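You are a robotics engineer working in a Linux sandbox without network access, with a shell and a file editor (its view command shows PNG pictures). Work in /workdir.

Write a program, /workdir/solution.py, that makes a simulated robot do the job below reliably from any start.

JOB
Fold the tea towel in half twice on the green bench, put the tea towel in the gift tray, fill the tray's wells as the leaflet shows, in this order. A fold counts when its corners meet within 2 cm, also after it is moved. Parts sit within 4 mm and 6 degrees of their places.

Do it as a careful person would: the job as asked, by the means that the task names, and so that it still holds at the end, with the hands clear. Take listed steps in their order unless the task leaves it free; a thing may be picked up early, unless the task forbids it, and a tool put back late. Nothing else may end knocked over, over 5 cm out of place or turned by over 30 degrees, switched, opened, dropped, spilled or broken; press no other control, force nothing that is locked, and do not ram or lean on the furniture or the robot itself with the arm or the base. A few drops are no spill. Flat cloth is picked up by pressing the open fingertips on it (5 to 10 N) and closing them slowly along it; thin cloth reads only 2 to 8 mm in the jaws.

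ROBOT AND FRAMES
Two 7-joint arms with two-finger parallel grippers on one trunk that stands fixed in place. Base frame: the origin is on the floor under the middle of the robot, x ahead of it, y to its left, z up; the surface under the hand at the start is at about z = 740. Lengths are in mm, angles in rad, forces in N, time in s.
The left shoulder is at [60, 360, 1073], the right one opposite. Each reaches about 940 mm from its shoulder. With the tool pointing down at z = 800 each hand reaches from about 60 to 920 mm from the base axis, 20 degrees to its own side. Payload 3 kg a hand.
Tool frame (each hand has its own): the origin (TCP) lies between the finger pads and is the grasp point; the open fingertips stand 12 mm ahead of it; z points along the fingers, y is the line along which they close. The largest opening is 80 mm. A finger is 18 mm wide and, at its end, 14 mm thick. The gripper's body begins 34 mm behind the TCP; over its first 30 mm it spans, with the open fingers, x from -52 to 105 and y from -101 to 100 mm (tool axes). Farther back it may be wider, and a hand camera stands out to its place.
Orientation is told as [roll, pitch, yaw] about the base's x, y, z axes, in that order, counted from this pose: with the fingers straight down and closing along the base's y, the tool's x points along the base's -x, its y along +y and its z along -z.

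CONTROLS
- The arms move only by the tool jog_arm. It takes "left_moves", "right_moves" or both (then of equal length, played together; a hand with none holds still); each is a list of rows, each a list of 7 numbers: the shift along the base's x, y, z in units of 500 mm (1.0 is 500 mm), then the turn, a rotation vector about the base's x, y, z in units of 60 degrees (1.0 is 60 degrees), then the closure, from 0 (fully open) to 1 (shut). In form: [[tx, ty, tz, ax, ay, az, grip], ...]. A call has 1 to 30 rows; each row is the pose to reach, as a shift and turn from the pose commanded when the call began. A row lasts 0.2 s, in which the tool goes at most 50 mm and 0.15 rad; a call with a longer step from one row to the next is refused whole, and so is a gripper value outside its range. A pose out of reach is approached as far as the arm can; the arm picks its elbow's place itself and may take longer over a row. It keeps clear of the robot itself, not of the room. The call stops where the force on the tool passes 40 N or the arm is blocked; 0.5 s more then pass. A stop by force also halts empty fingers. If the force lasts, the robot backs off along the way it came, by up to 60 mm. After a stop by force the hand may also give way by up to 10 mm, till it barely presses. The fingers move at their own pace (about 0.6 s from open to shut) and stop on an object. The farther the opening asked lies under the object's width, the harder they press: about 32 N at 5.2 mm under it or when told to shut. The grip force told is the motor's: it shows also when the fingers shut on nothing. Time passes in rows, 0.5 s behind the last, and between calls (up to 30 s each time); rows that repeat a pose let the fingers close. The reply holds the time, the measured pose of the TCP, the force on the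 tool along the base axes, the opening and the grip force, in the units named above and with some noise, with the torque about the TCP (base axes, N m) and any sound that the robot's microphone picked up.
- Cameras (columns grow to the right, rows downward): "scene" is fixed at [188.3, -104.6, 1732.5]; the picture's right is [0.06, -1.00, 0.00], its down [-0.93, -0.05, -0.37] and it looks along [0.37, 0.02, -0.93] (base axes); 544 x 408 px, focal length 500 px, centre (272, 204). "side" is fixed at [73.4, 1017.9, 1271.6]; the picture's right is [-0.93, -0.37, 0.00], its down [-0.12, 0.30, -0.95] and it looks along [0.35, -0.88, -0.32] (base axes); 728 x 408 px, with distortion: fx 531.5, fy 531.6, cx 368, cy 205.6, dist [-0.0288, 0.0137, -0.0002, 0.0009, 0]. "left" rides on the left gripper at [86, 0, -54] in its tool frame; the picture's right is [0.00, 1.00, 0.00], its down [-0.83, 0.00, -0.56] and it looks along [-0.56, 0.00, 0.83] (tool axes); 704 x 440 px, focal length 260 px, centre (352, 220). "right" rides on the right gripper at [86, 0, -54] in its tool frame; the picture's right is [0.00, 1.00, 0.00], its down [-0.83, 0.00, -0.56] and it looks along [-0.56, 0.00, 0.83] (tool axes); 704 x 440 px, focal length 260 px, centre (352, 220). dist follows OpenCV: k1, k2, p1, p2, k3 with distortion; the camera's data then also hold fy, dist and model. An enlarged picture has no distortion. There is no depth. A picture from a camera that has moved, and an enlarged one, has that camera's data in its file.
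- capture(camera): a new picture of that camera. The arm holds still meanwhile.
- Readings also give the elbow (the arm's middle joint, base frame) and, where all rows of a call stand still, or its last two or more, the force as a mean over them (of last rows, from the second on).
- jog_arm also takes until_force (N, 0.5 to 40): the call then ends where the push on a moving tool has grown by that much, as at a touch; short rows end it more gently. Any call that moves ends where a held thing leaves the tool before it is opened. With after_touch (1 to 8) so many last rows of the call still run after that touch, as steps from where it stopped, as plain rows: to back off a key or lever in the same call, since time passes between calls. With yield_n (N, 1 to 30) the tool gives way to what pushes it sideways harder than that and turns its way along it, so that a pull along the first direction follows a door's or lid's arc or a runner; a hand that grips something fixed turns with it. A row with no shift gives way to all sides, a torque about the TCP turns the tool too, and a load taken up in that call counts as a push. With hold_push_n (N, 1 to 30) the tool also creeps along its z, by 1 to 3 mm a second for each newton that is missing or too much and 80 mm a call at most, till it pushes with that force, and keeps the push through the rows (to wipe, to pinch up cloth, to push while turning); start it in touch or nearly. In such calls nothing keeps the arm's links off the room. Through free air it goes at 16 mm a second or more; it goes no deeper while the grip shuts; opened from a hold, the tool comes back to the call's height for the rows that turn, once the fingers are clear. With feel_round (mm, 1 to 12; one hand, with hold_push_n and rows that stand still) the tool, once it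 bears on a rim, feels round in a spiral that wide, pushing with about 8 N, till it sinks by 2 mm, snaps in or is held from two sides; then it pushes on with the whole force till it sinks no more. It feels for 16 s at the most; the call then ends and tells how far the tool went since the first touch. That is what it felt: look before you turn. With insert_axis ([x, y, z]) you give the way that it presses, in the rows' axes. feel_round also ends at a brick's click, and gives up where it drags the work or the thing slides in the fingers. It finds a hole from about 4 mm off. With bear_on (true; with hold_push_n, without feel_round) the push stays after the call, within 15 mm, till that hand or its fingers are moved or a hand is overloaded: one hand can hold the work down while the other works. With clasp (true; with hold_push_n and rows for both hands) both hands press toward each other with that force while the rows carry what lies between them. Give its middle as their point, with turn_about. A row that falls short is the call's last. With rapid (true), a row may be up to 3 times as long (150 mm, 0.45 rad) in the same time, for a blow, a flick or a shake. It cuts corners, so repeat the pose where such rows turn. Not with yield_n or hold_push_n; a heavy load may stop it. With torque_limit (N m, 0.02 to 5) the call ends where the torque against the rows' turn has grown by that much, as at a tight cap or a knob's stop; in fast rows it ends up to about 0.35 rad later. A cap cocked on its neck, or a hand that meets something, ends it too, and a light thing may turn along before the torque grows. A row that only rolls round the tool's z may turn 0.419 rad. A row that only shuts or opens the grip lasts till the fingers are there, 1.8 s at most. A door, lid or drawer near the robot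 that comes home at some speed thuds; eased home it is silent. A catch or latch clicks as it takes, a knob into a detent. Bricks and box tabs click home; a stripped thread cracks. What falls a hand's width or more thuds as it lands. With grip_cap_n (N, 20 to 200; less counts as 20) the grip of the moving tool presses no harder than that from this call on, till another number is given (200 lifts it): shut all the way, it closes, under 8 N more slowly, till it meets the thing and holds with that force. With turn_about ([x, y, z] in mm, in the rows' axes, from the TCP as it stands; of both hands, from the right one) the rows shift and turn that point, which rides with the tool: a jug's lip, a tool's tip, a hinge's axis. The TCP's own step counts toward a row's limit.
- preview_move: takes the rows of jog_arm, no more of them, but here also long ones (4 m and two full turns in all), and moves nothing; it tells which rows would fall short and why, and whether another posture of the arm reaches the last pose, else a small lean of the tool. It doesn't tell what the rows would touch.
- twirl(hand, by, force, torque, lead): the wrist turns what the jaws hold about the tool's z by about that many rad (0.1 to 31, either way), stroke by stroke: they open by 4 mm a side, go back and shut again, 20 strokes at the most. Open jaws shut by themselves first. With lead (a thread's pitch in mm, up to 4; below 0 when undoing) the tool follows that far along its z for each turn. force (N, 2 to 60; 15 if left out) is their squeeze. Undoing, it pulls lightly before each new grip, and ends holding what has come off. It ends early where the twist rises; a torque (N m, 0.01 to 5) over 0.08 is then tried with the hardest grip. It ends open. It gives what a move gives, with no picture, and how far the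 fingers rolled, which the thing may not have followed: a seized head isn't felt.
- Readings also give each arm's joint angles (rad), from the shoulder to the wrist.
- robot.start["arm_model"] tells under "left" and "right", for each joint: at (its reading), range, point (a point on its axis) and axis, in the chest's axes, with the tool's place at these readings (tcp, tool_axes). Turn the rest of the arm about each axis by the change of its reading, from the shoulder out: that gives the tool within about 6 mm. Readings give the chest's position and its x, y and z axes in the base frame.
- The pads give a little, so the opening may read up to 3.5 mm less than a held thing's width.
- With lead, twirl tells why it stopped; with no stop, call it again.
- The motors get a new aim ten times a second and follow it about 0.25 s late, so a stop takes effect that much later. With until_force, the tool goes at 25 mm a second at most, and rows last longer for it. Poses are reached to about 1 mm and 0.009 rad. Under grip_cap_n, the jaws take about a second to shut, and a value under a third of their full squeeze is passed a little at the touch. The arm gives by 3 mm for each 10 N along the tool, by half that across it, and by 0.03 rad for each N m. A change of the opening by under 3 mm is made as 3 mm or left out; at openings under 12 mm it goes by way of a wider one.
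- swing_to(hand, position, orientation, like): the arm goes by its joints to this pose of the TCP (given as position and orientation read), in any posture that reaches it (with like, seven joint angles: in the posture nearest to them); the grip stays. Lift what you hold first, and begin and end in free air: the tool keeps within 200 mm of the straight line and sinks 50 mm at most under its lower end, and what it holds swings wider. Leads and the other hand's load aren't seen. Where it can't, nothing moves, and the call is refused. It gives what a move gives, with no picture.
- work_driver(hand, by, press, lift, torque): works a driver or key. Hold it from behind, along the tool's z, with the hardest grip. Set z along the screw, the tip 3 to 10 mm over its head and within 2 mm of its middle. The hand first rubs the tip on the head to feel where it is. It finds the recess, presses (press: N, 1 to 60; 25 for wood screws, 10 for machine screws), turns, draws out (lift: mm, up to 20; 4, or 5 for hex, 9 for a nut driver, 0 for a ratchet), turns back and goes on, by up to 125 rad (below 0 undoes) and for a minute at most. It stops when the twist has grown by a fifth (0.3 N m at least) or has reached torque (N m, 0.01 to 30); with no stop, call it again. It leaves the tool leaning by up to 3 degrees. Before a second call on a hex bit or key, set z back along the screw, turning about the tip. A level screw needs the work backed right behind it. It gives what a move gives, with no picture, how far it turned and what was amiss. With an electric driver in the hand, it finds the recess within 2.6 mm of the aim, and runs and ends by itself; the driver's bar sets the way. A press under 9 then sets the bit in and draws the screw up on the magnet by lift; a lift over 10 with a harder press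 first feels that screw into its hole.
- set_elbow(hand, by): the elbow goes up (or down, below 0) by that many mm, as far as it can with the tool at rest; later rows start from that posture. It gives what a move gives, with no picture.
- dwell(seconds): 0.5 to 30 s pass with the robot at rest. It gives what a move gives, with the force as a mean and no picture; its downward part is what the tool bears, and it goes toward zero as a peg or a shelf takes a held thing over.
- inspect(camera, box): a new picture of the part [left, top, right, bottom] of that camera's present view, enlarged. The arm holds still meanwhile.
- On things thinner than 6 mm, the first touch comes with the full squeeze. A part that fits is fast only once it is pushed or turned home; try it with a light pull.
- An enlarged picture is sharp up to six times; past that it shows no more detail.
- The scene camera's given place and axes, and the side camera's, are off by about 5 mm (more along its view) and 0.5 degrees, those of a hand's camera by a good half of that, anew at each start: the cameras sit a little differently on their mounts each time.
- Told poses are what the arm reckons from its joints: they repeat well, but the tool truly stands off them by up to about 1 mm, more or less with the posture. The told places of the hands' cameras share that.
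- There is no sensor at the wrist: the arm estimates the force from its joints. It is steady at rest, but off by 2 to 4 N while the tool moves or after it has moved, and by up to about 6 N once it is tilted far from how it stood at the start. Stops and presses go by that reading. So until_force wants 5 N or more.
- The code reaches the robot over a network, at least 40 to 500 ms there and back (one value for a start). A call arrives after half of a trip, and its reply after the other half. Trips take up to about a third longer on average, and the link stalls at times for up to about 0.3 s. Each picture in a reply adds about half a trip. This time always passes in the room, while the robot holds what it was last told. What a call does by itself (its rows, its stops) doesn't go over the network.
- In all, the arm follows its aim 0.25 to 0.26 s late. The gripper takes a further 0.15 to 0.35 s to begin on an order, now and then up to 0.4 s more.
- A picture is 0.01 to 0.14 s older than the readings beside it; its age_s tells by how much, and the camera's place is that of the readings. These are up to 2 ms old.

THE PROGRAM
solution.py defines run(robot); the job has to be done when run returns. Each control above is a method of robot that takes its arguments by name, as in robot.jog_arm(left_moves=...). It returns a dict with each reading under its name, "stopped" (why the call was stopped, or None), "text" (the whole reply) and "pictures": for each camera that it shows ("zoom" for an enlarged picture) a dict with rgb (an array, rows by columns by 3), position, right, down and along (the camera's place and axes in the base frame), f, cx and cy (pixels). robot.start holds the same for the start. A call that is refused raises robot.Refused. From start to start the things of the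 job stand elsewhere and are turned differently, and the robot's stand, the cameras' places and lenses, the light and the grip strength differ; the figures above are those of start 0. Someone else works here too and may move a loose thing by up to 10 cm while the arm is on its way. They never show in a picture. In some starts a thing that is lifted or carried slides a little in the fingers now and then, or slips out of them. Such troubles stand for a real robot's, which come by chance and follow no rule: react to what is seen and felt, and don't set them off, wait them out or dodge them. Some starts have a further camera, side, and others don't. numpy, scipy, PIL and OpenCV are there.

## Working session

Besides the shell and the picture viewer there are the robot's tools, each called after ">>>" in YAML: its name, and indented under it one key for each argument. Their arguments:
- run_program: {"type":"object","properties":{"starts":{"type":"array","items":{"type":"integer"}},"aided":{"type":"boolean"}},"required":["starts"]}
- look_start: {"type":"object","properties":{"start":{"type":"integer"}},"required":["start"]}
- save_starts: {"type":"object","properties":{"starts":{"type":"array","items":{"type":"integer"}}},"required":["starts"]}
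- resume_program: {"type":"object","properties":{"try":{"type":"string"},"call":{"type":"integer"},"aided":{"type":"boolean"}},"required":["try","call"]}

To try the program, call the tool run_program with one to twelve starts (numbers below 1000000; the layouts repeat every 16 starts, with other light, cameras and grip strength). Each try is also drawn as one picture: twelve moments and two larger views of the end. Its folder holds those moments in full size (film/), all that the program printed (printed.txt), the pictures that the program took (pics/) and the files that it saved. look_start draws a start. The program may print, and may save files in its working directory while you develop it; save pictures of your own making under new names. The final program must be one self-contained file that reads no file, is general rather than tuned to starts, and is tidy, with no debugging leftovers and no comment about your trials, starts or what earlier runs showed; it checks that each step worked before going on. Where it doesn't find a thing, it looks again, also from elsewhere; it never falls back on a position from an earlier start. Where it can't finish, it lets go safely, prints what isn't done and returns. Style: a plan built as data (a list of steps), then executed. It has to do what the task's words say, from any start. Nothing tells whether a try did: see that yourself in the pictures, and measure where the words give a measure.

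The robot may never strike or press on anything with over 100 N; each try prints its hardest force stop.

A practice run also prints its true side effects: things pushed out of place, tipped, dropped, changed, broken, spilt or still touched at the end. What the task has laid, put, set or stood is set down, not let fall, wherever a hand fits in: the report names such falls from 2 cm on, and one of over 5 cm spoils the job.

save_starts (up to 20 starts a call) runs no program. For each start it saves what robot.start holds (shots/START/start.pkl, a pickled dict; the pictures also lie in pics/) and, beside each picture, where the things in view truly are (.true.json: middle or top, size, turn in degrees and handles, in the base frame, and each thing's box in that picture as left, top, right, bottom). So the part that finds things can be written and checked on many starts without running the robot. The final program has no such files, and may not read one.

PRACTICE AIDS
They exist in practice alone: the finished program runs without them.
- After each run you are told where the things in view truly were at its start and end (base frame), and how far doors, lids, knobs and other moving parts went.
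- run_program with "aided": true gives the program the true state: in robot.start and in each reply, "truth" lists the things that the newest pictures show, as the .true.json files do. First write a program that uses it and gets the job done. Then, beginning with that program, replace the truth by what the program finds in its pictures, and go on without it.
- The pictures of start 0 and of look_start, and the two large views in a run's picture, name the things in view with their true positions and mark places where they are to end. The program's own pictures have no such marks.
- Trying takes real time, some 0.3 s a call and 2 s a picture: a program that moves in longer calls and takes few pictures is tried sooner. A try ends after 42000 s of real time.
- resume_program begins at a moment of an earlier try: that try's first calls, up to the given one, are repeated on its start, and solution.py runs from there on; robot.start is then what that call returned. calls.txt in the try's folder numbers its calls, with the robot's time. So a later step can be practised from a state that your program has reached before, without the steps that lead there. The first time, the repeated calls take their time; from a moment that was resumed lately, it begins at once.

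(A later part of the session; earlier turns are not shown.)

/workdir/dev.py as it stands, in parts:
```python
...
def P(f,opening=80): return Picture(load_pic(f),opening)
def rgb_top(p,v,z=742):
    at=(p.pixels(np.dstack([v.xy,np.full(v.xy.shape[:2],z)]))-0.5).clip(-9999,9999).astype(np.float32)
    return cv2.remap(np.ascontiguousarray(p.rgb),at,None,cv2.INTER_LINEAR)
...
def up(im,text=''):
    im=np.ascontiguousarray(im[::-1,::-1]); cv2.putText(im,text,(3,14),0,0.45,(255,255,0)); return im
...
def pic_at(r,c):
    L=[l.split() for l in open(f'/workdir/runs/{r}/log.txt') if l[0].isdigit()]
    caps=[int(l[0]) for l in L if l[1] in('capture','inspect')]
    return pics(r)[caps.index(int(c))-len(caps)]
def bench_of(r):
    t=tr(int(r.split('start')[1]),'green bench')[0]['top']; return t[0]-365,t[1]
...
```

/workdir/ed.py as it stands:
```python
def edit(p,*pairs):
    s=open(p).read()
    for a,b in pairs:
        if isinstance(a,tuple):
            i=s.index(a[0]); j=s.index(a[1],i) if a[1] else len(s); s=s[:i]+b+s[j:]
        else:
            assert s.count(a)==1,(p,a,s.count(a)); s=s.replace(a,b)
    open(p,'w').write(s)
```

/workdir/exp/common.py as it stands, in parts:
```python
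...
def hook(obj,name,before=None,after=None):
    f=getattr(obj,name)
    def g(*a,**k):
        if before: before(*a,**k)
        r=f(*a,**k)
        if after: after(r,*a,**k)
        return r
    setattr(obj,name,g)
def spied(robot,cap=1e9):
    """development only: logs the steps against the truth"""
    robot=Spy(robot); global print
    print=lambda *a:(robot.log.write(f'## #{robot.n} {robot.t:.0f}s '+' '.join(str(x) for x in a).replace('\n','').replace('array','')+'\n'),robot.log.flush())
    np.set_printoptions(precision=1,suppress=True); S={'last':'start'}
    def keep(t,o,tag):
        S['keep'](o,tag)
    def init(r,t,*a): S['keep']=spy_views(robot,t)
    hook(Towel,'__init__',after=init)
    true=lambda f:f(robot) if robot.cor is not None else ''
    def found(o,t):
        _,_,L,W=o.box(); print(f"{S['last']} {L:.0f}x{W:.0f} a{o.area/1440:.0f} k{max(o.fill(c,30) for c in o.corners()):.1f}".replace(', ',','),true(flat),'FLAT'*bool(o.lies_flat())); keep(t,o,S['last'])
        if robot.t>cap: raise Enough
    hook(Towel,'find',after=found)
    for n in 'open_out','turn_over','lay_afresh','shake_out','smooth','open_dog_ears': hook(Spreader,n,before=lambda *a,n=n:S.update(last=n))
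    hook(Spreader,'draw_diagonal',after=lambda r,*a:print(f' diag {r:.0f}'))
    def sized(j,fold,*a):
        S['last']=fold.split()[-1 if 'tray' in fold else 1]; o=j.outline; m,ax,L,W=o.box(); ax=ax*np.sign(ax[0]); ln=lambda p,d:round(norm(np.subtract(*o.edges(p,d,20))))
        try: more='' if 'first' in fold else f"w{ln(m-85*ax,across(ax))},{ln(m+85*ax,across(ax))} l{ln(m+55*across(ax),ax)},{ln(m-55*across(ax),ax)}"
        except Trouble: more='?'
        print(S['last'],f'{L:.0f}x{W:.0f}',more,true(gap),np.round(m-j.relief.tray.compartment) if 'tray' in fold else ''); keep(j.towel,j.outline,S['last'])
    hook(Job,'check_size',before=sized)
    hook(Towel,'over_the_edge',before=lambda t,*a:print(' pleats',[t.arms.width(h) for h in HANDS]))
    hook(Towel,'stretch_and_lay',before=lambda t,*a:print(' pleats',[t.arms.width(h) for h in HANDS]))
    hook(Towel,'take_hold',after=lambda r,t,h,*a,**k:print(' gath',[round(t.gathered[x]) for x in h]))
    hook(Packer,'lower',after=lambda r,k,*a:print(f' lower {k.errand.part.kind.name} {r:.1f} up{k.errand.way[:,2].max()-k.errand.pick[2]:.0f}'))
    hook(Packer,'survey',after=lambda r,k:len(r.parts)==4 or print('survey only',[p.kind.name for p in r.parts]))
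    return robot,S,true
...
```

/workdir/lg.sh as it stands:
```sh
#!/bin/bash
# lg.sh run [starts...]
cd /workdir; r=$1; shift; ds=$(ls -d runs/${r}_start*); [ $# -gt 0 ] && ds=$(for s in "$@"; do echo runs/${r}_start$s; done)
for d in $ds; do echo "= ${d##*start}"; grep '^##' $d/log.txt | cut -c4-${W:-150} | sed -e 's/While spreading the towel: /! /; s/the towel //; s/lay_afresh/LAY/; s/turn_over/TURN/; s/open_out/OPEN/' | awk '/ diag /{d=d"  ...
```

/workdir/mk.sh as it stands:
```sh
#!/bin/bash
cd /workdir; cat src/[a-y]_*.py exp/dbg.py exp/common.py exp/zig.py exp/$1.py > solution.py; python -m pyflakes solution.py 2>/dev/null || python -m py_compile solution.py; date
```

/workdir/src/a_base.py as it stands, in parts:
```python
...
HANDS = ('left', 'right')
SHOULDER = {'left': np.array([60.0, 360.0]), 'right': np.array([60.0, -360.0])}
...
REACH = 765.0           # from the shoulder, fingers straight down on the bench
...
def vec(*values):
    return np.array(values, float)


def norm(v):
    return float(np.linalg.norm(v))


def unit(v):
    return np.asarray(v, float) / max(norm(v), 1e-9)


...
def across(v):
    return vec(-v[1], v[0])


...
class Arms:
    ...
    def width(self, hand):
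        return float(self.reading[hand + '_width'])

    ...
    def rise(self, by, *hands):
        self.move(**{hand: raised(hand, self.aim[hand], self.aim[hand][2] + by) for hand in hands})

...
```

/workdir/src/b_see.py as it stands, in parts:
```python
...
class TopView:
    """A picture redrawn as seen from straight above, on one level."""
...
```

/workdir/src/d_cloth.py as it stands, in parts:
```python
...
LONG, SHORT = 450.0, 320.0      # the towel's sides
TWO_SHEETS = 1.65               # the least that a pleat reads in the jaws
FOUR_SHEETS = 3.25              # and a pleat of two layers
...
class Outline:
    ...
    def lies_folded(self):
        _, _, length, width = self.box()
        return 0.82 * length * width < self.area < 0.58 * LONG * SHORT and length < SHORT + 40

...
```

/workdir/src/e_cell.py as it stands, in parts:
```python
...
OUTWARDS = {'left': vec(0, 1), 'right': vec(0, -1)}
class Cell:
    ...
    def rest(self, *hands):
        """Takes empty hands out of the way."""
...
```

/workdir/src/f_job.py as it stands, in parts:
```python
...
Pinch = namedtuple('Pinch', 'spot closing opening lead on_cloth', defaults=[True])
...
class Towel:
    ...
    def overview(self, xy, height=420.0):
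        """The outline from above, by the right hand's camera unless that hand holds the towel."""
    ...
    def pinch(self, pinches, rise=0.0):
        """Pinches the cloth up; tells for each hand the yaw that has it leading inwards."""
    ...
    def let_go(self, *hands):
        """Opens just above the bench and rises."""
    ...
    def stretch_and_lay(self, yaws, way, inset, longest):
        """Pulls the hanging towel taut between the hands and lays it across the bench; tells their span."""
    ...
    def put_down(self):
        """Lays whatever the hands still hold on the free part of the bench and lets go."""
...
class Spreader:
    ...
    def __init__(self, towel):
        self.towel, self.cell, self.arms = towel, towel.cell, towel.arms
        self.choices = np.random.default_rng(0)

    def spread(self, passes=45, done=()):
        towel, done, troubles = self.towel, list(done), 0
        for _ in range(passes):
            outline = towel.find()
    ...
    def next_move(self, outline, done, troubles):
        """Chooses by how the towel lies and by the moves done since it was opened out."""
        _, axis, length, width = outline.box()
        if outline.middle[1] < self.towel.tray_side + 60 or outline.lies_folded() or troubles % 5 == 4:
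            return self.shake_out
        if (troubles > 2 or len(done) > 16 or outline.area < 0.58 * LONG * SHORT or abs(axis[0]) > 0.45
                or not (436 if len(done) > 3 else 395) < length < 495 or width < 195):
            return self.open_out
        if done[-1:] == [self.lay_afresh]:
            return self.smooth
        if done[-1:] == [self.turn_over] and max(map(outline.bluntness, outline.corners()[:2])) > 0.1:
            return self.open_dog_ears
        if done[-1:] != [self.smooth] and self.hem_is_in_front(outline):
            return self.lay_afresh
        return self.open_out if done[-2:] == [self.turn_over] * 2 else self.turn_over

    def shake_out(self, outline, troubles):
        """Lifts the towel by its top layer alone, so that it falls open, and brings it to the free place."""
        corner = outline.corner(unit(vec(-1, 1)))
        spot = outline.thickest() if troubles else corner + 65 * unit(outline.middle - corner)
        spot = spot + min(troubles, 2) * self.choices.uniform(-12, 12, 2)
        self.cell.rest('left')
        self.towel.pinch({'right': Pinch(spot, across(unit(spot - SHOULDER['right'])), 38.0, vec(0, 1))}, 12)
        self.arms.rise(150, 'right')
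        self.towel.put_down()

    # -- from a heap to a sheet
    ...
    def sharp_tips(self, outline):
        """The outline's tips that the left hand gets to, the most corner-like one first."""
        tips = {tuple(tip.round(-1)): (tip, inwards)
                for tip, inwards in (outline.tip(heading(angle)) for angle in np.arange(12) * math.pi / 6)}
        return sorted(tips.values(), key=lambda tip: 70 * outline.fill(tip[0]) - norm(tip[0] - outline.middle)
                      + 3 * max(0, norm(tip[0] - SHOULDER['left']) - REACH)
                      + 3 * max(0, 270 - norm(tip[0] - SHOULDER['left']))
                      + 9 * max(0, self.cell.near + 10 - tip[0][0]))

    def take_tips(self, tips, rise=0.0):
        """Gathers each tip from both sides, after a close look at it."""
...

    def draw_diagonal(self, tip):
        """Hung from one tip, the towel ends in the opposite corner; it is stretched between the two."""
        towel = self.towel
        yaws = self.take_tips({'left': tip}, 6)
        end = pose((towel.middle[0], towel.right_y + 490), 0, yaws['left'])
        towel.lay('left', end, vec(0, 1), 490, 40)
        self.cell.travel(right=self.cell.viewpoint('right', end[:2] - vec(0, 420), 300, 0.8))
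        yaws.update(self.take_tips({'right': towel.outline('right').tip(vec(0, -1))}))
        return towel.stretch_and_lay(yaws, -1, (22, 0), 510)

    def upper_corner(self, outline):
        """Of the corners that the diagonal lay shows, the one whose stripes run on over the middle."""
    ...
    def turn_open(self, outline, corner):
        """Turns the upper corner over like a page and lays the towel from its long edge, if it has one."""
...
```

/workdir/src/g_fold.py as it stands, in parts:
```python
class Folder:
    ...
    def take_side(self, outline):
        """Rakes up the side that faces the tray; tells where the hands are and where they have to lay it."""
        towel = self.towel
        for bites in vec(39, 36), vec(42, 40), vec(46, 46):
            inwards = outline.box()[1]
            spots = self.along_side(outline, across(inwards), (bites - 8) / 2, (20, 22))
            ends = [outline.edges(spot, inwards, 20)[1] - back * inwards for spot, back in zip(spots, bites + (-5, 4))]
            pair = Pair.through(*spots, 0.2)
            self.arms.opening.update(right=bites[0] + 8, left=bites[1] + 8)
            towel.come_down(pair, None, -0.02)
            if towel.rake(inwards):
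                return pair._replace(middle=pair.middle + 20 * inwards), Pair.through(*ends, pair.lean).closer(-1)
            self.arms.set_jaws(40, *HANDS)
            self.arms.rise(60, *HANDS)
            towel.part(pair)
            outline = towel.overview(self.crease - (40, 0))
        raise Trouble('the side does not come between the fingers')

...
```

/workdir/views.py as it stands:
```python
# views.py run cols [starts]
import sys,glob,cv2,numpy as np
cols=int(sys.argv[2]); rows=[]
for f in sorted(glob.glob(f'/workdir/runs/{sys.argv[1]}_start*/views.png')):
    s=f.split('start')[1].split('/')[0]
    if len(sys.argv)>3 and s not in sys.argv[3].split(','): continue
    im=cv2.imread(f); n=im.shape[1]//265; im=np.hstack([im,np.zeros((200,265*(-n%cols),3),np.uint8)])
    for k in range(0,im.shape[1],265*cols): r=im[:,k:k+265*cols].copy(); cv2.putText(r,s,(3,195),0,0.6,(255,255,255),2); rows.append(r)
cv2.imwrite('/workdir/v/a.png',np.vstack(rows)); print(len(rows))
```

```bash
cd /workdir; W=100 ./lg.sh 135 86 89 87 92 | grep -v lower | cut -c1-100
```

```text
= 86
#133 start 289x194 a29 k3.3 N354 F397 R87 L81 z[0,0,0,0] 
#179 OPEN 450x312 a71 k2.9 N153 F42 R16 L128 z[3,7,0,6]  g[80] g[42] p[2.0,1.7] d502 g[61,59] p[3.7,
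#192 TURN 516x289 a63 k2.7 N207 F-33 R88 L52 z[0,0,0,4]  g[54,54] p[3.1,2.7]
#238 ! the right hand stayed 111 mm short: None. g[62] g[80] p[3.1,3.1] d350 g[80]
#247 OPEN 327x181 a27 k2.7 N206 F363 R197 L238 z[7,15,1,12] 
#250 ! no corner of is where it should lie.
#254 OPEN 326x180 a27 k2.6 N206 F363 R197 L238 z[7,15,1,12] 
#257 ! no corner of is where it should lie.
#261 OPEN 325x181 a27 k2.6 N206 F363 R197 L238 z[7,15,1,12] 
#264 ! no corner of is where it should lie.
#268 OPEN 326x181 a27 k2.7 N206 F363 R197 L238 z[7,15,1,12] 
#271 ! the right hand stayed 194 mm short: None.
#279 shake_out 326x181 a27 k2.6 N206 F363 R197 L238 z[7,15,1,12] 
#282 ! no corner of is where it should lie.
#286 OPEN 327x180 a27 k2.6 N206 F363 R197 L238 z[7,15,1,12] 
#301 ! the right hand stayed 124 mm short: out of reach. g[80]
#311 OPEN 331x188 a30 k2.8 N379 F308 R127 L167 z[1,1,8,22] 
#323 ! the right hand stayed 129 mm short: None. g[80]
#330 OPEN 233x172 a20 k3.1 N423 F370 R238 L184 z[21,4,0,8] 
#346 ! the right hand stayed 126 mm short: out of reach. g[80]
#354 OPEN 329x148 a20 k2.4 N352 F417 R105 L173 z[0,42,13,29] 
#357 ! the right hand stayed 233 mm short: None.
#366 shake_out 329x149 a21 k2.4 N352 F417 R105 L173 z[0,42,13,29] 
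#382 ! the right hand stayed 59 mm short: None. g[42]
#389 OPEN 355x177 a28 k2.2 N323 F336 R151 L141 z[9,1,13,0] 
#433 OPEN 433x324 a85 k2.4 N133 F11 R29 L25 z[0,0,1,0]  g[51] g[53] p[3.1,3.7] d510 g[70] p[3.1,4.1]
#446 TURN 424x244 a68 k2.5 N57 F141 R144 L147 z[8,19,1,1]  g[54,54] p[2.7,2.7]
#463 LAY 410x335 a91 k2.7 N81 F154 R15 L6 z[4,3,12,9]  g[46,46]
#473 smooth 409x335 a90 k2.7 N84 F154 R15 L6 z[3,1,12,8] 
#487 TURN 418x251 a67 k2.3 N149 F98 R158 L179 z[0,0,10,7]  g[54,54] p[3.7,2.7]
#567 OPEN 452x306 a87 k2.6 N5 F35 R99 L30 z[0,1,0,0]  g[59] g[80] p[4.8,2.4] d415 g[66] g[55] p[2.7,
#584 LAY 459x334 a103 k3.1 N-2 F17 R-5 L12 z[0,0,5,0]  g[46,46]
#595 smooth 458x331 a103 k3.0 N-7 F16 R-4 L12 z[0,0,5,0] 
#595 enough
= 89
#129 start 300x188 a29 k3.0 N361 F407 R81 L100 z[0,0,0,0] 
#223 OPEN 467x240 a44 k2.4 N-26 F120 R241 L81 z[0,13,0,5]  g[59] g[42] p[3.9,2.7] d427 g[75] g[67] p
#336 OPEN 416x318 a83 k2.4 N97 F51 R52 L52 z[14,0,0,0]  g[42] g[56] p[11.7,6.6] d439 g[67] g[65] p[2
#354 LAY 412x330 a91 k2.2 N93 F122 R19 L-5 z[4,0,13,0]  g[46,46]
#373 smooth 412x334 a91 k2.0 N90 F119 R13 L-4 z[5,0,13,0] 
#386 TURN 416x260 a67 k2.2 N108 F122 R155 L157 z[0,4,4,2]  g[54,54] p[2.7,3.1]
#401 TURN 411x254 a70 k2.2 N90 F93 R155 L156 z[4,0,1,5]  g[54,54] p[2.3,3.9]
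#447 OPEN 442x311 a83 k2.9 N98 F26 R64 L26 z[4,0,0,4]  g[63] g[55] p[3.5,2.0] d510 g[62] p[3.1,2.0]
#465 LAY 413x335 a93 k2.0 N93 F84 R10 L-3 z[3,0,12,4]  g[46,46]
#483 smooth 414x335 a92 k2.0 N90 F85 R9 L-4 z[3,0,12,5] 
#496 TURN 414x251 a69 k2.4 N91 F93 R165 L158 z[0,0,8,2]  g[54,54] p[2.7,3.9]
#514 LAY 412x334 a93 k2.3 N93 F92 R-4 L-7 z[0,0,0,2]  g[46,46]
#590 OPEN 422x321 a86 k3.1 N109 F35 R33 L65 z[22,0,5,17]  g[63] g[58] p[2.3,4.3] d481 g[71] g[51] p[
#603 TURN 410x252 a68 k2.1 N79 F116 R149 L184 z[1,20,20,6]  g[54,54] p[3.9,2.7]
#603 enough
= 87
#133 start 297x188 a30 k3.0 N303 F231 R232 L237 z[0,7,0,0] 
#209 OPEN 436x325 a85 k3.0 N108 F44 R15 L14 z[7,0,0,9]  g[55] g[65] p[5.0,4.6] d377 g[74] g[65] p[2.
#227 LAY 453x333 a99 k2.9 N79 F4 R-3 L45 z[0,0,0,3]  g[46,46]
#238 smooth 458x332 a99 k2.4 N77 F6 R-2 L45 z[0,0,0,4] 
#252 TURN 464x248 a74 k2.3 N-0 F70 R159 L143 z[9,0,1,1]  g[54,54] p[4.0,2.9]
#262 open_dog_ears 464x247 a74 k2.1 N-1 F70 R157 L143 z[10,0,0,1] 
#284 LAY 461x333 a104 k2.8 N1 F11 R-4 L7 z[12,0,4,0]  g[46,56]
#295 smooth 459x332 a104 k2.8 N-2 F13 R-3 L9 z[10,0,4,0] 
#310 TURN 460x249 a77 k2.6 N4 F2 R155 L168 z[0,11,11,2]  g[54,54] p[3.0,2.5]
#321 open_dog_ears 461x247 a77 k2.0 N-4 F1 R155 L160 z[0,9,11,2] 
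#340 LAY 459x332 a104 k2.2 N-2 F-5 R-6 L-4 z[0,9,0,4] FLAT g[46,46]
#353 first 328x198  GAPS 3 19 [-5,3,18] [0,2,2]  g[40,40] p[2.5,2.4]
#375 second 259x174 w170,173 l241,231 GAP 40 [[18,12,1],[17,-8,1],[-18,-1,8],[-18,-3,9]]  g[80] p[11
#397 Could not put in the tray: the hems are not between the fingers.
#406 second 259x184 a29 k2.2 N445 F430 R283 L281 z[6,7,0,0] 
#424 shake_out 251x170 a21 k2.8 N444 F382 R225 L255 z[24,27,2,0]  g[48]
#439 ! the right hand stayed 121 mm short: out of reach. g[80]
#446 OPEN 286x179 a24 k2.7 N342 F350 R258 L311 z[2,11,0,18] 
#460 ! the right hand stayed 126 mm short: out of reach. g[50]
#468 OPEN 322x167 a25 k2.6 N376 F441 R185 L144 z[0,7,16,3] 
#482 ! the right hand stayed 125 mm short: out of reach. g[47]
#489 OPEN 302x152 a21 k2.4 N411 F439 R163 L174 z[0,6,1,2] 
#587 OPEN 396x186 a30 k2.2 N437 F384 R19 L57 z[0,6,0,0]  g[80] g[66] p[3.6,4.0] d321 g[80] g[58] p[3
#587 enough
= 92
#132 start 285x210 a33 k2.9 N380 F367 R82 L113 z[0,0,4,0] 
#204 OPEN 450x332 a98 k2.9 N5 F17 R32 L21 z[4,0,0,0]  g[80] g[50] p[5.1,2.7] d431 g[66] g[80] p[3.1,
#223 LAY 462x334 a105 k2.8 N-2 F8 R8 L-2 z[2,0,0,0]  g[46,46]
#234 smooth 461x333 a104 k2.6 N-7 F9 R6 L-1 z[1,0,0,0] 
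#247 TURN 463x252 a78 k2.5 N2 F-4 R164 L160 z[9,3,2,2]  g[54,54] p[2.7,2.7]
#258 open_dog_ears 460x250 a78 k2.1 N-2 F-3 R160 L157 z[9,1,2,2] 
#276 LAY 461x332 a105 k2.4 N-0 F-7 R-1 L-8 z[10,0,0,0]  g[46,46]
#295 smooth 460x328 a103 k2.2 N-2 F-6 R-4 L-6 z[9,0,0,0] FLAT
#308 first 332x200  GAPS 4 10 [-4,-4,8] [0,-3,2]  g[40,40] p[2.3,2.3]
#313 Could not fold in half again: the hems are not between the fingers.
#320 first 362x244 a55 k2.1 N448 F447 R-3 L-4 z[2,0,5,3] 
#336 ! the right hand stayed 124 mm short: out of reach. g[64]
#345 OPEN 340x165 a28 k3.0 N307 F302 R296 L252 z[4,0,0,0] 
#446 OPEN 365x197 a29 k2.9 N444 F412 R12 L21 z[0,0,14,4]  g[49] g[69] p[3.9,3.9] d321 g[76] g[48] p[
#457 ! the right hand stayed 100 mm short: None.
#464 OPEN 375x225 a32 k2.2 N439 F428 R17 L21 z[0,3,4,14] 
#508 ! the right hand stayed 123 mm short: out of reach. g[63] p[3.5,3.9] d359 g[66]
#517 OPEN 310x130 a19 k2.7 N430 F354 R95 L172 z[3,0,15,3] 
#534 ! the right hand stayed 125 mm short: out of reach. g[69]
#542 OPEN 337x176 a28 k2.5 N364 F423 R110 L40 z[2,7,6,2] 
#558 ! the right hand stayed 125 mm short: out of reach. g[42]
#566 OPEN 296x210 a32 k2.5 N356 F331 R136 L38 z[23,11,1,0] 
#566 enough
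```

```bash
cd /workdir; python views.py 135 8 86,89
```

```text
5
```

View /workdir/v/a.png

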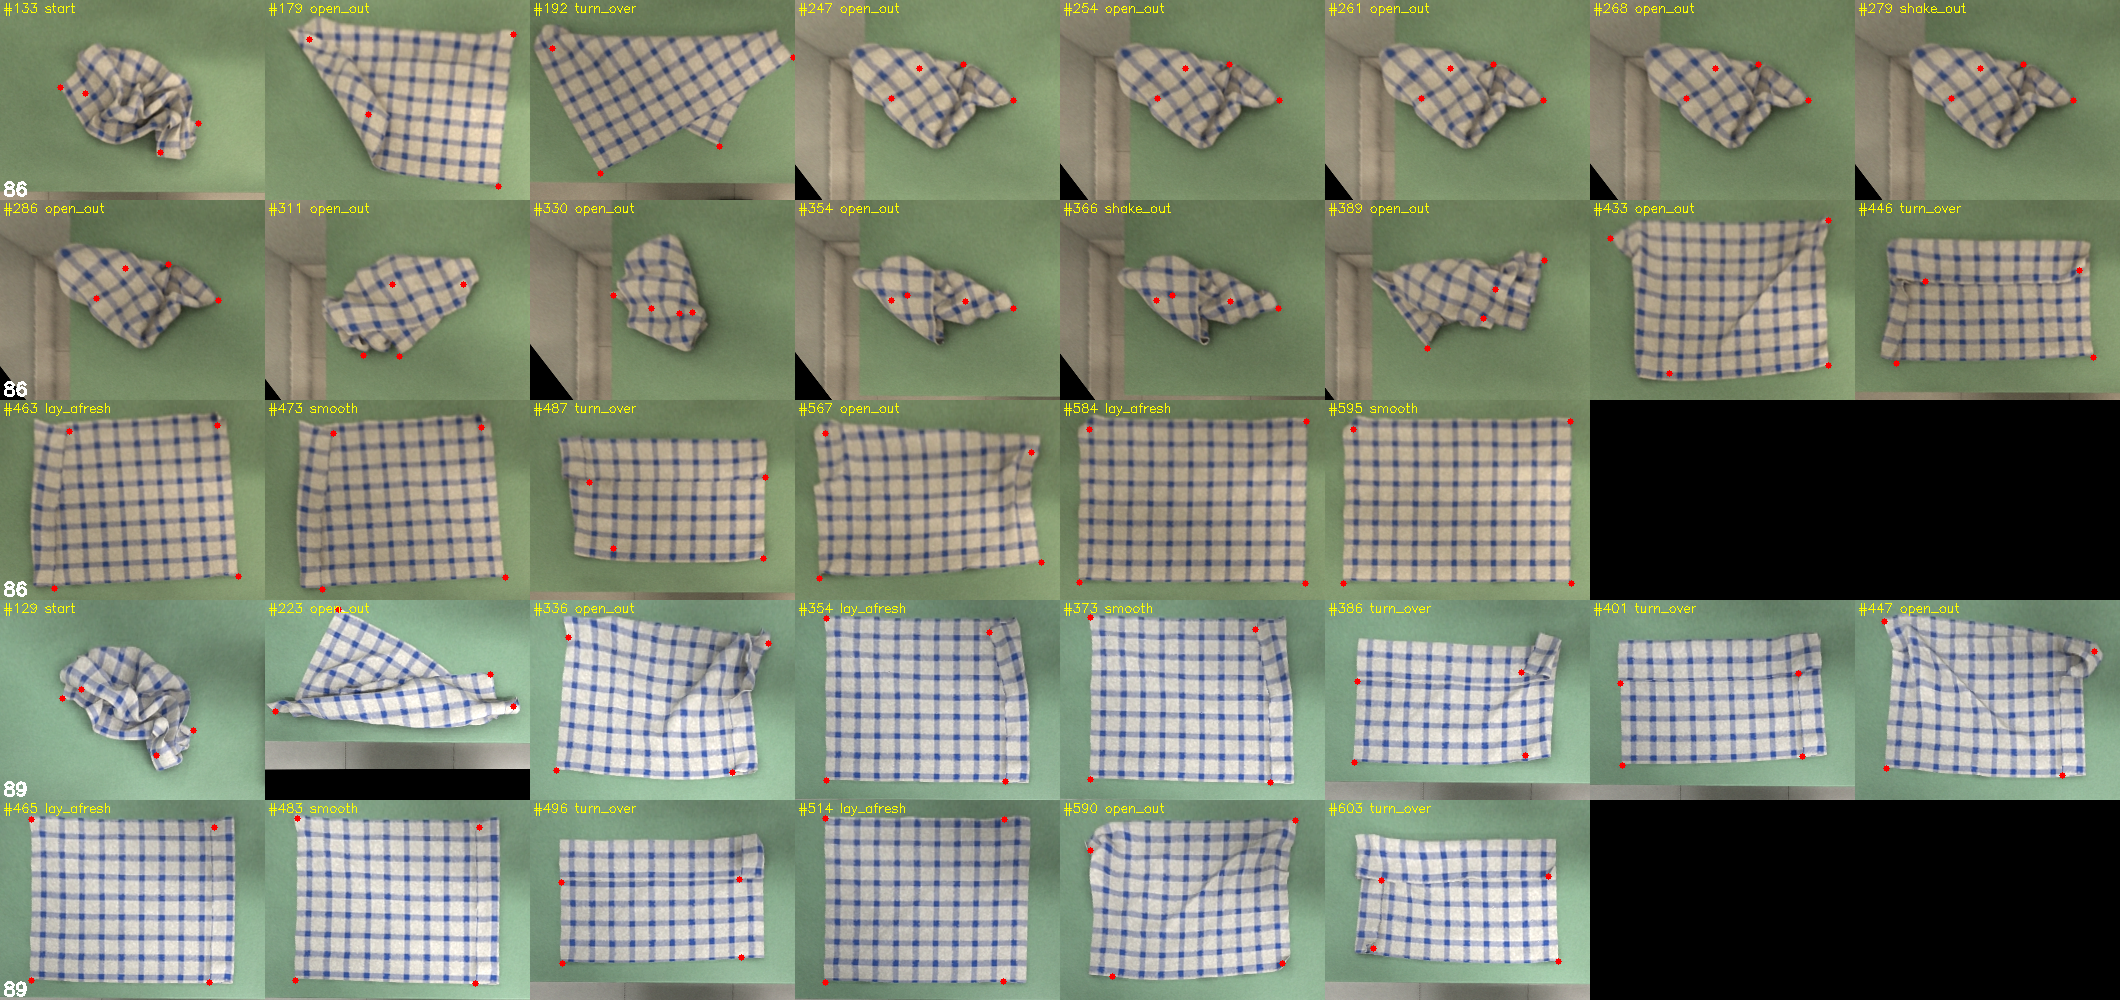

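```bash
cd /workdir; X(){ awk -v a=$2 -v b=$3 '$1+0>=a && $1+0<=b && $1 ~ /^[0-9]+$/' runs/$1/log.txt | sed -E 's/jog_arm //; s/F\[[^]]*\] //g; s/hand out of reach, approached as far as the arm can//' | cut -c1-260; echo; }; X 135_start92 334 343; X 135_start87 458 460; X 135_start86 236 250; X 135_start86 270 271; X 135_start86 381 382;  X 135_start92 456 457
```

```text
334 take_tips>close_look>travel t=827  | l [489 591 762] w2.7 J-0.1,0.5,-0.3,0.5,-2.4 | r [497 338 884] w80.0 J0.9,1.0,0.2,-0.2,-0.2
335 capture take_tips>close_look>outline
336 take_tips>pinch>travel t=831  | l [488 591 762] w2.7 J-0.1,0.5,-0.3,0.5,-2.4 | r [498 336 884] w80.0 J0.7,1.0,0.5,-0.5,-1.7 REACH right : row 14 (row 14: the arm would meet the other arm; short by 0.0 mm and 0.14 rad)
337 spread>put_down>let_go t=832  | l [488 591 762] w2.7 J-0.1,0.5,-0.3,0.5,-2.4 | r [498 336 884] w80.0 J0.7,1.0,0.5,-0.5,-1.7
338 put_down>let_go>set_jaws t=834  | l [488 591 763] w80.0 J-0.1,0.5,-0.3,0.5,-2.4 | r [498 336 884] w80.0 J0.7,1.0,0.5,-0.5,-1.7
339 put_down>let_go>rise t=835  | l [489 590 813] w80.0 J-0.0,0.4,-0.4,0.4,-2.3 | r [498 337 883] w80.0 J0.7,1.0,0.5,-0.5,-1.7
340 spread>rest>travel t=840  | l [379 660 1079] w80.0 J-0.3,-0.4,-0.4,-0.2,-0.6 | r [498 336 884] w80.0 J0.7,1.0,0.5,-0.5,-1.7
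341 spread>rest>travel t=845  | l [380 660 1079] w80.0 J-0.3,-0.4,-0.4,-0.2,-0.6 | r [429 -247 1069] w80.0 J0.0,-0.5,0.3,0.2,-0.2
342 spread>rest>travel t=847  | l [380 660 1079] w80.0 J-0.3,-0.4,-0.4,-0.2,-0.6 | r [420 -330 1079] w80.0 J-0.1,-0.6,0.2,0.1,-0.0
343 find>overview>travel t=852  | l [380 659 1079] w80.0 J-0.3,-0.4,-0.4,-0.2,-0.6 | r [365 232 1105] w80.0 J0.4,0.5,0.9,-0.4,1.3

458 take_tips>close_look>travel t=1280  | l [488 591 763] w7.0 J-0.4,0.5,-0.1,0.2,-2.2 | r [452 369 886] w80.0 J0.9,1.0,0.4,-0.4,-0.2
459 capture take_tips>close_look>outline
460 take_tips>pinch>travel t=1284  | l [488 591 763] w7.0 J-0.4,0.5,-0.1,0.1,-2.2 | r [452 369 886] w64.0 J0.7,1.1,0.5,-0.6,-1.1 REACH right : row 9 (row 9: the arm would meet the other arm; short by 0.0 mm and 0.087 rad)

236 open_out>draw_diagonal>travel t=542  | l [536 549 763] w3.7 J-2.6,-0.8,2.3,1.1,-2.7 | r [533 124 983] w79.6 J0.7,0.5,0.1,-0.1,0.0
237 capture open_out>draw_diagonal>outline
238 take_tips>close_look>travel t=545  | l [536 549 763] w3.7 J-2.6,-0.8,2.3,1.1,-2.7 | r [550 297 982] w79.6 J0.7,0.8,0.3,-0.3,-0.1 REACH right : row 8 (row 8: the arm would meet the other arm; short by 25.0 mm and 0.087 rad)
239 spread>put_down>let_go t=546  | l [536 549 763] w3.7 J-2.6,-0.8,2.3,1.1,-2.7 | r [550 297 982] w79.6 J0.7,0.8,0.3,-0.3,-0.1
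240 put_down>let_go>set_jaws t=548  | l [536 549 763] w79.6 J-2.6,-0.8,2.3,1.1,-2.7 | r [550 297 982] w79.6 J0.7,0.8,0.3,-0.3,-0.1
241 put_down>let_go>rise t=549  | l [536 549 813] w79.6 J-2.5,-0.7,2.1,1.0,-2.6 | r [551 297 982] w79.6 J0.7,0.8,0.3,-0.3,-0.1
242 spread>rest>travel t=553  | l [380 661 1080] w79.6 J-2.1,-0.8,1.1,0.7,-1.4 | r [550 297 982] w79.6 J0.7,0.8,0.3,-0.3,-0.1
243 swing_to rest>untwist>swing t=556  | l [380 660 1080] w79.6 J-0.7,-0.3,-0.0,-0.0,-0.7 | r [550 297 982] w79.6 J0.7,0.8,0.3,-0.3,-0.1
244 spread>rest>travel t=561  | l [380 660 1080] w79.6 J-0.7,-0.3,-0.0,-0.0,-0.7 | r [420 -330 1080] w79.6 J0.1,-0.6,0.0,0.0,0.1
245 find>overview>travel t=564  | l [380 660 1080] w79.6 J-0.7,-0.3,-0.0,-0.0,-0.7 | r [413 188 1106] w79.6 J0.5,0.4,0.6,-0.2,1.1
246 swing_to overview>untwist>swing t=566  | l [380 660 1080] w79.6 J-0.7,-0.3,-0.0,-0.0,-0.7 | r [412 188 1106] w79.6 J1.1,0.3,-0.1,0.0,1.0
247 capture find>overview>outline
248 open_out>rest>travel t=571  | l [380 660 1080] w79.6 J-0.7,-0.3,-0.0,-0.0,-0.7 | r [420 -330 1080] w79.6 J0.7,-0.7,-0.5,-0.4,0.4
249 take_tips>close_look>travel t=574  | l [684 611 885] w79.6 J-0.5,0.6,0.1,-0.1,0.2 | r [420 -330 1080] w79.6 J0.7,-0.7,-0.5,-0.4,0.4
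250 capture take_tips>close_look>outline

270 shake_out>pinch>travel t=625  | l [380 660 1080] w79.6 J-0.8,-0.3,0.0,0.0,-0.8 | r [483 343 1044] w37.7 J0.8,0.7,0.3,-0.3,-1.3
271 shake_out>pinch>travel t=630  | l [380 660 1080] w79.6 J-0.8,-0.3,0.0,0.0,-0.8 | r [529 446 968] w37.7 J1.0,1.3,0.1,-0.2,-3.1 REACH right : row 16 (row 16: the arm is stretched; short by 11.0 mm and 0.017 rad)

381 take_tips>pinch>travel t=945  | l [536 548 764] w2.4 J-0.4,0.5,-0.0,0.0,-2.0 | r [594 289 886] w47.6 J0.9,1.0,-0.1,0.7,0.7
382 take_tips>pinch>travel t=947  | l [536 548 764] w2.4 J-0.4,0.5,-0.0,0.0,-2.0 | r [593 288 821] w47.6 J0.8,1.5,-0.1,0.7,1.5 REACH right : row 7 (row 7: the arm is stretched; short by 9.0 mm and 0.017 rad)

456 capture open_out>draw_diagonal>outline
457 take_tips>close_look>travel t=1175  | l [488 591 764] w3.5 J0.0,0.5,-0.4,0.6,-2.5 | r [384 303 986] w80.0 J1.2,0.7,-0.1,0.1,0.2 REACH right : row 5 (row 5: the arm would meet the other arm; short by 7.0 mm and 0.0 rad)
```

```bash
cd /workdir; cat > /tmp/a.py <<'E'
import glob,re
for f in sorted(glob.glob('runs/1[0-3]*_start*/log.txt')):
    L=open(f).read().split('\n'); prev=''; w=[]
    for l in L:
        if 'shake_out>pinch>take_hold' in l: w.append(re.findall(r' w([\d.]+)',l)[1])
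        m=re.match(r'## #\d+ \d+s (\w+) (\d+x\d+ a\d+) k[\d.]+ (N.*) z',l)
        if m:
            if m[1]=='shake_out' and w: print(f.split('/')[1].replace('start',''),prev,'->',w,m[2],m[3]); nxt=1
            prev=m[1][:5]+' '+m[3]; w=[]
E
python /tmp/a.py; cat > /tmp/b.py <<'E'
import glob,re
# time to flat from each (re)start of spreading
for f in sorted(glob.glob('runs/1[0-3]*_start*/log.txt')):
    t0=None;o=[]
    for l in open(f):
        m=re.match(r'## #\d+ (\d+)s (\w+) (\d+x\d+ a\d+) k[\d.]+ (N.*) z',l)
        if m:
            t=int(m[1])
            if t0 is None: t0=t; k=m[2][:3]
            if 'FLAT' in l: o.append(f'{k}{t-t0}'); t0=None
    if t0 is not None: o.append(f'{k}>{t-t0}')
    if o and f.split('/')[1][:3] in('107','120','135'): print(f.split('/')[1].replace('start',''),*o,end=' | ')
E
python /tmp/b.py
```

```text
120_73 tray N443 F438 R287 L279 -> ['1.9'] 277x186 a26 N310 F229 R306 L172
120_76 tray N441 F448 R310 L316 -> ['1.7'] 356x142 a27 N409 F201 R241 L162
120_77 tray N448 F444 R299 L298 -> ['0.0', '47.8', '3.5'] 252x157 a22 N449 F400 R173 L130
120_78 secon N439 F444 R306 L304 -> ['0.0', '48.5', '2.7'] 315x169 a25 N365 F258 R260 L184
120_80 tray N397 F435 R256 L285 -> ['2.0'] 317x151 a25 N274 F388 R183 L261
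120_81 tray N441 F424 R313 L290 -> ['2.2'] 275x260 a32 N223 F378 R263 L178
120_84 open_ N294 F348 R85 L131 -> ['2.4'] 270x184 a26 N447 F365 R202 L211
135_100 secon N444 F438 R312 L304 -> ['2.5'] 384x203 a33 N277 F233 R175 L216
135_100 secon N442 F439 R305 L302 -> ['2.2'] 323x189 a25 N426 F176 R188 L96
135_85 secon N431 F445 R303 L317 -> ['0.0', '48.4', '3.5'] 250x150 a18 N420 F436 R281 L265
135_87 secon N445 F430 R283 L281 -> ['0.0', '47.5', '4.0'] 251x170 a21 N444 F382 R225 L255
107_60 sta252 | 107_61 sta285 | 107_62 sta591 | 107_63 sta616 | 107_64 sta639 | 107_65 sta184 | 107_66 sta651 | 107_67 sta307 ope>416 | 107_68 sta>1036 | 107_69 sta>910 | 107_70 sta>882 | 107_71 sta>902 | 120_72 sta327 sec264 sec>245 | 120_73 sta422 tra328 | 120_74 sta590 | 120_75 sta545 sec377 sec>0 | 120_76 sta236 tra418 sec>0 | 120_77 sta203 tra232 | 120_78 sta261 sec>435 | 120_79 sta543 | 120_80 sta369 tra426 | 120_81 sta395 tra>623 | 120_82 sta996 | 120_84 sta>1087 | 135_100 sta395 sec455 sec>154 | 135_85 sta241 sec304 sec>267 | 135_86 sta>1244 | 135_87 sta597 sec>566 | 135_89 sta>1253 | 135_91 sta241 | 135_92 sta427 fir>725 | 135_94 sta257 | 135_95 sta541 | 135_96 sta274 sec909 | 135_97 sta185 | 135_98 sta348 sec159 | 
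```

```bash
cd /workdir; cat > /tmp/a.py <<'E'
import glob,re
for f in sorted(glob.glob('runs/1[0-3]*_start*/log.txt')):
    if f.split('/')[1][:3] not in('107','120','135'): continue
    S=[]
    for l in open(f):
        m=re.match(r'## #\d+ \d+s (\w+) (\d+)x\d+ a(\d+) k[\d.]+ (N.*) z',l)
        if m: S.append((m[1],int(m[2]),int(m[3]),'FLAT' in l))
    i=0
    while i<len(S):
        if S[i][0]=='lay_afresh' and S[i][1]<445:
            j=i
            while j<len(S)-1 and not S[j][3] and j<i+9: j+=1
            print(f.split('/')[1].replace('start',''),*[f"{ {'lay_afresh':'L','smooth':'s','turn_over':'T','open_out':'O','open_dog_ears':'d'}.get(s[0],s[0])}{s[1]}"+'!'*s[3] for s in S[i:j+1]]); i=j
        i+=1
E
python /tmp/a.py; W=70 ./lg.sh 120 84 82 | grep -v lower | cut -c1-70 | head -60
```

```text
107_68 L427 s428 T423 L421 s422 T426 L427 s425 T425 L426
107_68 L428 s432 T429 L426 s423 O423 O463
107_70 L426 s428 T432 L429 s428 T427 L428
135_86 L410 s409 T418 O452 L459 s458
135_89 L412 s412 T416 T411 O442 L413 s414 T414 L412 O422
135_96 L427 s425 T430 O446 O452 L462!
= 84
#44 Could not stand the parts clear of the folding place: the r
#118 start 305x204 a31 k3.1 N356 F359 R120 L130 z[7,0,0,0] 
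#184 ! has slipped out of t g[50] g[42] p[4.9,2.4] d470 g[80] g[61] p[
#197 OPEN 361x177 a25 k2.6 N419 F92 R165 L136 z[0,0,0,14] 
#211 ! the right hand stayed 107 mm s g[80]
#218 OPEN 366x136 a23 k2.3 N234 F351 R80 L197 z[11,42,0,0]
#234 ! the right hand stayed 69 mm sh g[80]
#241 OPEN 362x148 a24 k2.7 N293 F244 R137 L223 z[2,11,0,14
#260 ! has slipped out of t g[80] g[42] p[10.8,3.0]
#274 OPEN 387x157 a27 k2.8 N294 F348 R85 L131 z[19,0,0,0] 
#289 shake_out 270x184 a26 k3.2 N447 F365 R202 L211 z[1,0,1,32 g[38]
#301 ! the right hand stayed 99 mm sh g[80]
#308 OPEN 301x206 a31 k3.1 N442 F336 R246 L217 z[0,44,0,1]
#379 OPEN 506x261 a45 k3.3 N242 F-52 R25 L106 z[21,0,9,13] g[80] g[80]
#422 OPEN 495x264 a47 k3.0 N237 F-54 R38 L99 z[20,0,21,5] g[42] p[2.7,
#465 OPEN 513x197 a37 k3.3 N261 F-57 R110 L111 z[2,0,10,1 g[42] p[3.2,
#507 OPEN 488x214 a41 k3.0 N263 F-37 R87 L89 z[8,0,12,7]  p[3.0,6.5] d
#507 enough
= 82
#105 start 306x175 a27 k3.3 N261 F188 R241 L284 z[0,0,0,0] 
#199 ! has slipped out of t g[59] g[77] p[6.2,7.0] d368 g[80] g[42] p[
#215 OPEN 352x175 a28 k3.1 N347 F105 R61 L151 z[5,0,0,0] 
#228 ! the right hand stayed 74 mm sh g[80]
#235 OPEN 248x185 a22 k3.3 N176 F335 R195 L202 z[4,0,0,2] 
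#252 ! the right hand stayed 62 mm sh g[80]
#259 OPEN 331x160 a27 k2.9 N168 F261 R276 L191 z[23,0,0,0]
#362 OPEN 491x270 a50 k2.4 N160 F-39 R20 L191 z[6,2,0,8]  g[80] p[7.8,
#405 OPEN 452x323 a91 k2.1 N20 F6 R35 L17 z[8,0,0,12]  g[46] p[2.9,2.6
#423 LAY 458x334 a104 k2.1 N-0 F-3 R-4 L-5 z[6,0,0,4]  g[46,46]
#423 enough
```

```bash
cd /workdir; ./lg.sh 120 84 | tail -5 | cut -c1-170; python - <<'E'
from dev import *
R='120_start84'; L=[l.split() for l in open(f'runs/{R}/log.txt') if l[0].isdigit()]
cs=[int(l[0]) for l in L if l[1]=='capture' and 379<=int(l[0])<=507 and 'overview' in l[2]]
print(cs); ims=[]
near,by=bench_of(R)
for c in cs:
    p=P(pic_at(R,c)); v=TopView(p,(near-30,by+20),(near+440,by+660),742,2.0); ims.append(up(rgb_top(p,v),str(c))[...,::-1])
ims+=[ims[0]*0]*(8-len(ims)); cv2.imwrite('v/a.png',np.vstack([np.hstack(ims[:4]),np.hstack(ims[4:8])]))
E
```

```text
#379 OPEN 506x261 a45 k3.3 N242 F-52 R25 L106 z[21,0,9,13]  g[80] g[80] p[2.7,3.2] d383 g[59] g[59] p[2.7,3.2] d510 p[3.2,3.0]
#422 OPEN 495x264 a47 k3.0 N237 F-54 R38 L99 z[20,0,21,5]  g[42] p[2.7,3.0] d510 p[3.2,3.0]
#465 OPEN 513x197 a37 k3.3 N261 F-57 R110 L111 z[2,0,10,11]  g[42] p[3.2,3.2] d510 p[3.0,3.2]
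#507 OPEN 488x214 a41 k3.0 N263 F-37 R87 L89 z[8,0,12,7]  p[3.0,6.5] d510 p[3.0,6.2]
#507 enough
[379, 405, 422, 448, 465, 490, 507]
```

View /workdir/v/a.png

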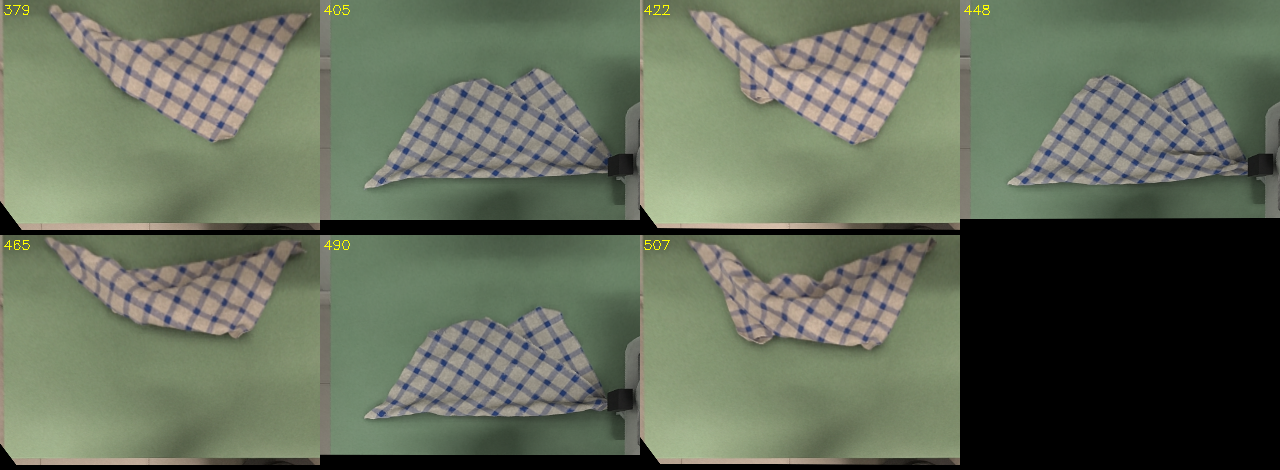

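```bash
cd /workdir; python - <<'E'
from ed import edit
edit('src/f_job.py',
("""        self.choices = np.random.default_rng(0)

    def spread(self, passes=45, done=()):
        towel, done, troubles = self.towel, list(done), 0
""","""        self.choices, self.doubled = np.random.default_rng(0), False

    def spread(self, passes=45):
        towel, done, troubles = self.towel, [], 0
"""),
("""        if outline.middle[1] < self.towel.tray_side + 60 or outline.lies_folded() or troubles % 5 == 4:
            return self.shake_out
""","""        if (outline.middle[1] < self.towel.tray_side + 60 or outline.lies_folded()
                or self.doubled and troubles < 2 or troubles % 5 == 4):
            return self.shake_out
"""),
("(436 if len(done) > 3 else 395)","(436 if done else 395)"),
("""        self.cell.rest('left')
        self.towel.pinch({'right': Pinch(spot, across(unit(spot - SHOULDER['right'])), 38.0, vec(0, 1))}, 12)
        self.arms.rise(150, 'right')
        self.towel.put_down()
""","""        other, hand = HANDS if norm(spot - SHOULDER['right']) < REACH else HANDS[::-1]
        self.cell.rest(other)
        self.towel.pinch({hand: Pinch(spot, across(unit(spot - SHOULDER[hand])), 38.0, OUTWARDS[other])}, 12)
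        self.arms.rise(150, hand)
        self.doubled = not TWO_SHEETS < self.arms.width(hand) < FOUR_SHEETS
        self.towel.put_down()
"""),
("""        towel = self.towel
        tips = self.sharp_tips(outline)
        tip = tips[self.choices.integers(np.clip(troubles, 1, len(tips)))]
        for _ in range(3):
            self.cell.rest('right')
            taut = self.draw_diagonal(tip)
            towel.let_go('left')
            outline = towel.overview(towel.middle)
            tip = self.upper_corner(outline)
            if taut > 470 and self.turn_open(outline, tip):
                break
            towel.let_go(*HANDS)
        towel.let_go(*HANDS)
""","""        \"\"\"Hung from a tip, the towel ends in a true corner; hung from that, in the opposite one.\"\"\"
        towel, tips, taut = self.towel, self.sharp_tips(outline), 0.0
        tip = tips[self.choices.integers(np.clip(troubles, 1, len(tips)))]
        if outline.area > 0.58 * LONG * SHORT:
            tip = self.trail(tip)[1]
        for _ in range(3):
            yaws, tip = self.trail(tip)
            if self.arms.aim['left'][1] - tip[0][1] > 335:
                taut = towel.stretch_and_lay({**yaws, **self.take_tips({'right': tip})}, -1, (22, 0), 510)
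                towel.let_go('left')
                outline = towel.overview(towel.middle)
                tip = self.upper_corner(outline)
                if taut > 470 and self.turn_open(outline, tip):
                    break
        self.doubled = taut < 370
        towel.let_go(*HANDS)
"""),
("""                      + 9 * max(0, self.cell.near + 10 - tip[0][0]))""","""                      + 9 * max(0, self.cell.near + 10 - tip[0][0], tip[0][1] + 10 - self.cell.left_edge))"""),
('''    def draw_diagonal(self, tip):
        """Hung from one tip, the towel ends in the opposite corner; it is stretched between the two."""
        towel = self.towel
''','''    def trail(self, tip):
        """Lays the towel out behind a tip that stays in the left hand; tells that hand's yaw and the last tip."""
        towel = self.towel
        towel.let_go(*HANDS)
        self.cell.rest('right')
'''),
("""        yaws.update(self.take_tips({'right': towel.outline('right').tip(vec(0, -1))}))
        return towel.stretch_and_lay(yaws, -1, (22, 0), 510)
""","""        return yaws, towel.outline('right').tip(vec(0, -1))
"""))
edit('exp/common.py',("hook(Spreader,'draw_diagonal',after=lambda r,*a:print(f' diag {r:.0f}'))","hook(Spreader,'trail',after=lambda r,s,*a:print(f\" diag h{s.arms.aim['left'][1]-r[1][0][1]:.0f}\")); hook(Towel,'stretch_and_lay',after=lambda r,*a:print(f' diag {r:.0f}'))"))
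edit('src/g_fold.py',("for bites in vec(39, 36), vec(42, 40), vec(46, 46):","for bites in vec(39, 33), vec(42, 39), vec(46, 46):"),("bites + (-5, 4)","bites - (7, 4)"))
E
cat > /tmp/a.py <<'E'
import glob,re,numpy as np
# hang lengths: left y - right pinch y for successful and failed takes
ok=[];bad=[]
for f in sorted(glob.glob('runs/1[23][05]_start*/log.txt')):
    L=[l for l in open(f) if re.match(r'\d+ |##',l)]
    for i,l in enumerate(L):
        if 'draw_diagonal>outline' in l:
            seg=L[i:i+7]; last=[x for x in seg if 'travel' in x and 'take_tips' in x]
            if not last: continue
            p=[np.array(m.split(),float) for m in re.findall(r'\| [lr] \[([^\]]*)\]',last[-1])]
            (bad if any('stayed' in x for x in seg) else ok).append((int(p[0][1]-p[1][1]),int(np.linalg.norm(p[1][:2]-(60,-360)))))
print(sorted(ok)[:22],len(ok)); print(sorted(bad))
E
python /tmp/a.py; cat exp/m1.py; ./mk.sh m1; python mock.py "[(510,330,200,300,0)]*2+[(510,330,300,430,0)]*6+[(510,330,324,455,0)]" 2>&1 | tail -8 | cut -c1-200
```

```text
[(220, 842), (231, 799), (249, 810), (265, 819), (269, 823), (275, 776), (281, 790), (282, 818), (288, 734), (290, 791), (294, 765), (296, 809), (301, 765), (306, 766), (308, 792), (308, 815), (322, 719), (326, 773), (328, 749), (333, 723), (333, 792), (334, 730)] 124
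[(150, 936), (176, 873), (186, 845), (190, 825), (198, 830), (208, 845), (208, 872), (215, 822), (215, 844), (215, 874), (218, 836), (220, 818), (222, 827), (224, 835), (234, 849), (234, 862), (238, 822), (252, 819), (255, 822), (258, 834), (260, 839), (263, 762), (288, 737), (313, 820), (356, 710)]
def run(robot):
    robot,j,true=resumed(robot,330,-50); t,s=j.towel,j.spreader
    s.lay_afresh(t.find(),0); s.turn_over(t.find(),0); s.shake_out(t.find(),1)
    j.spread()
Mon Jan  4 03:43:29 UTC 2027
mock ok 271.69999999999993
```

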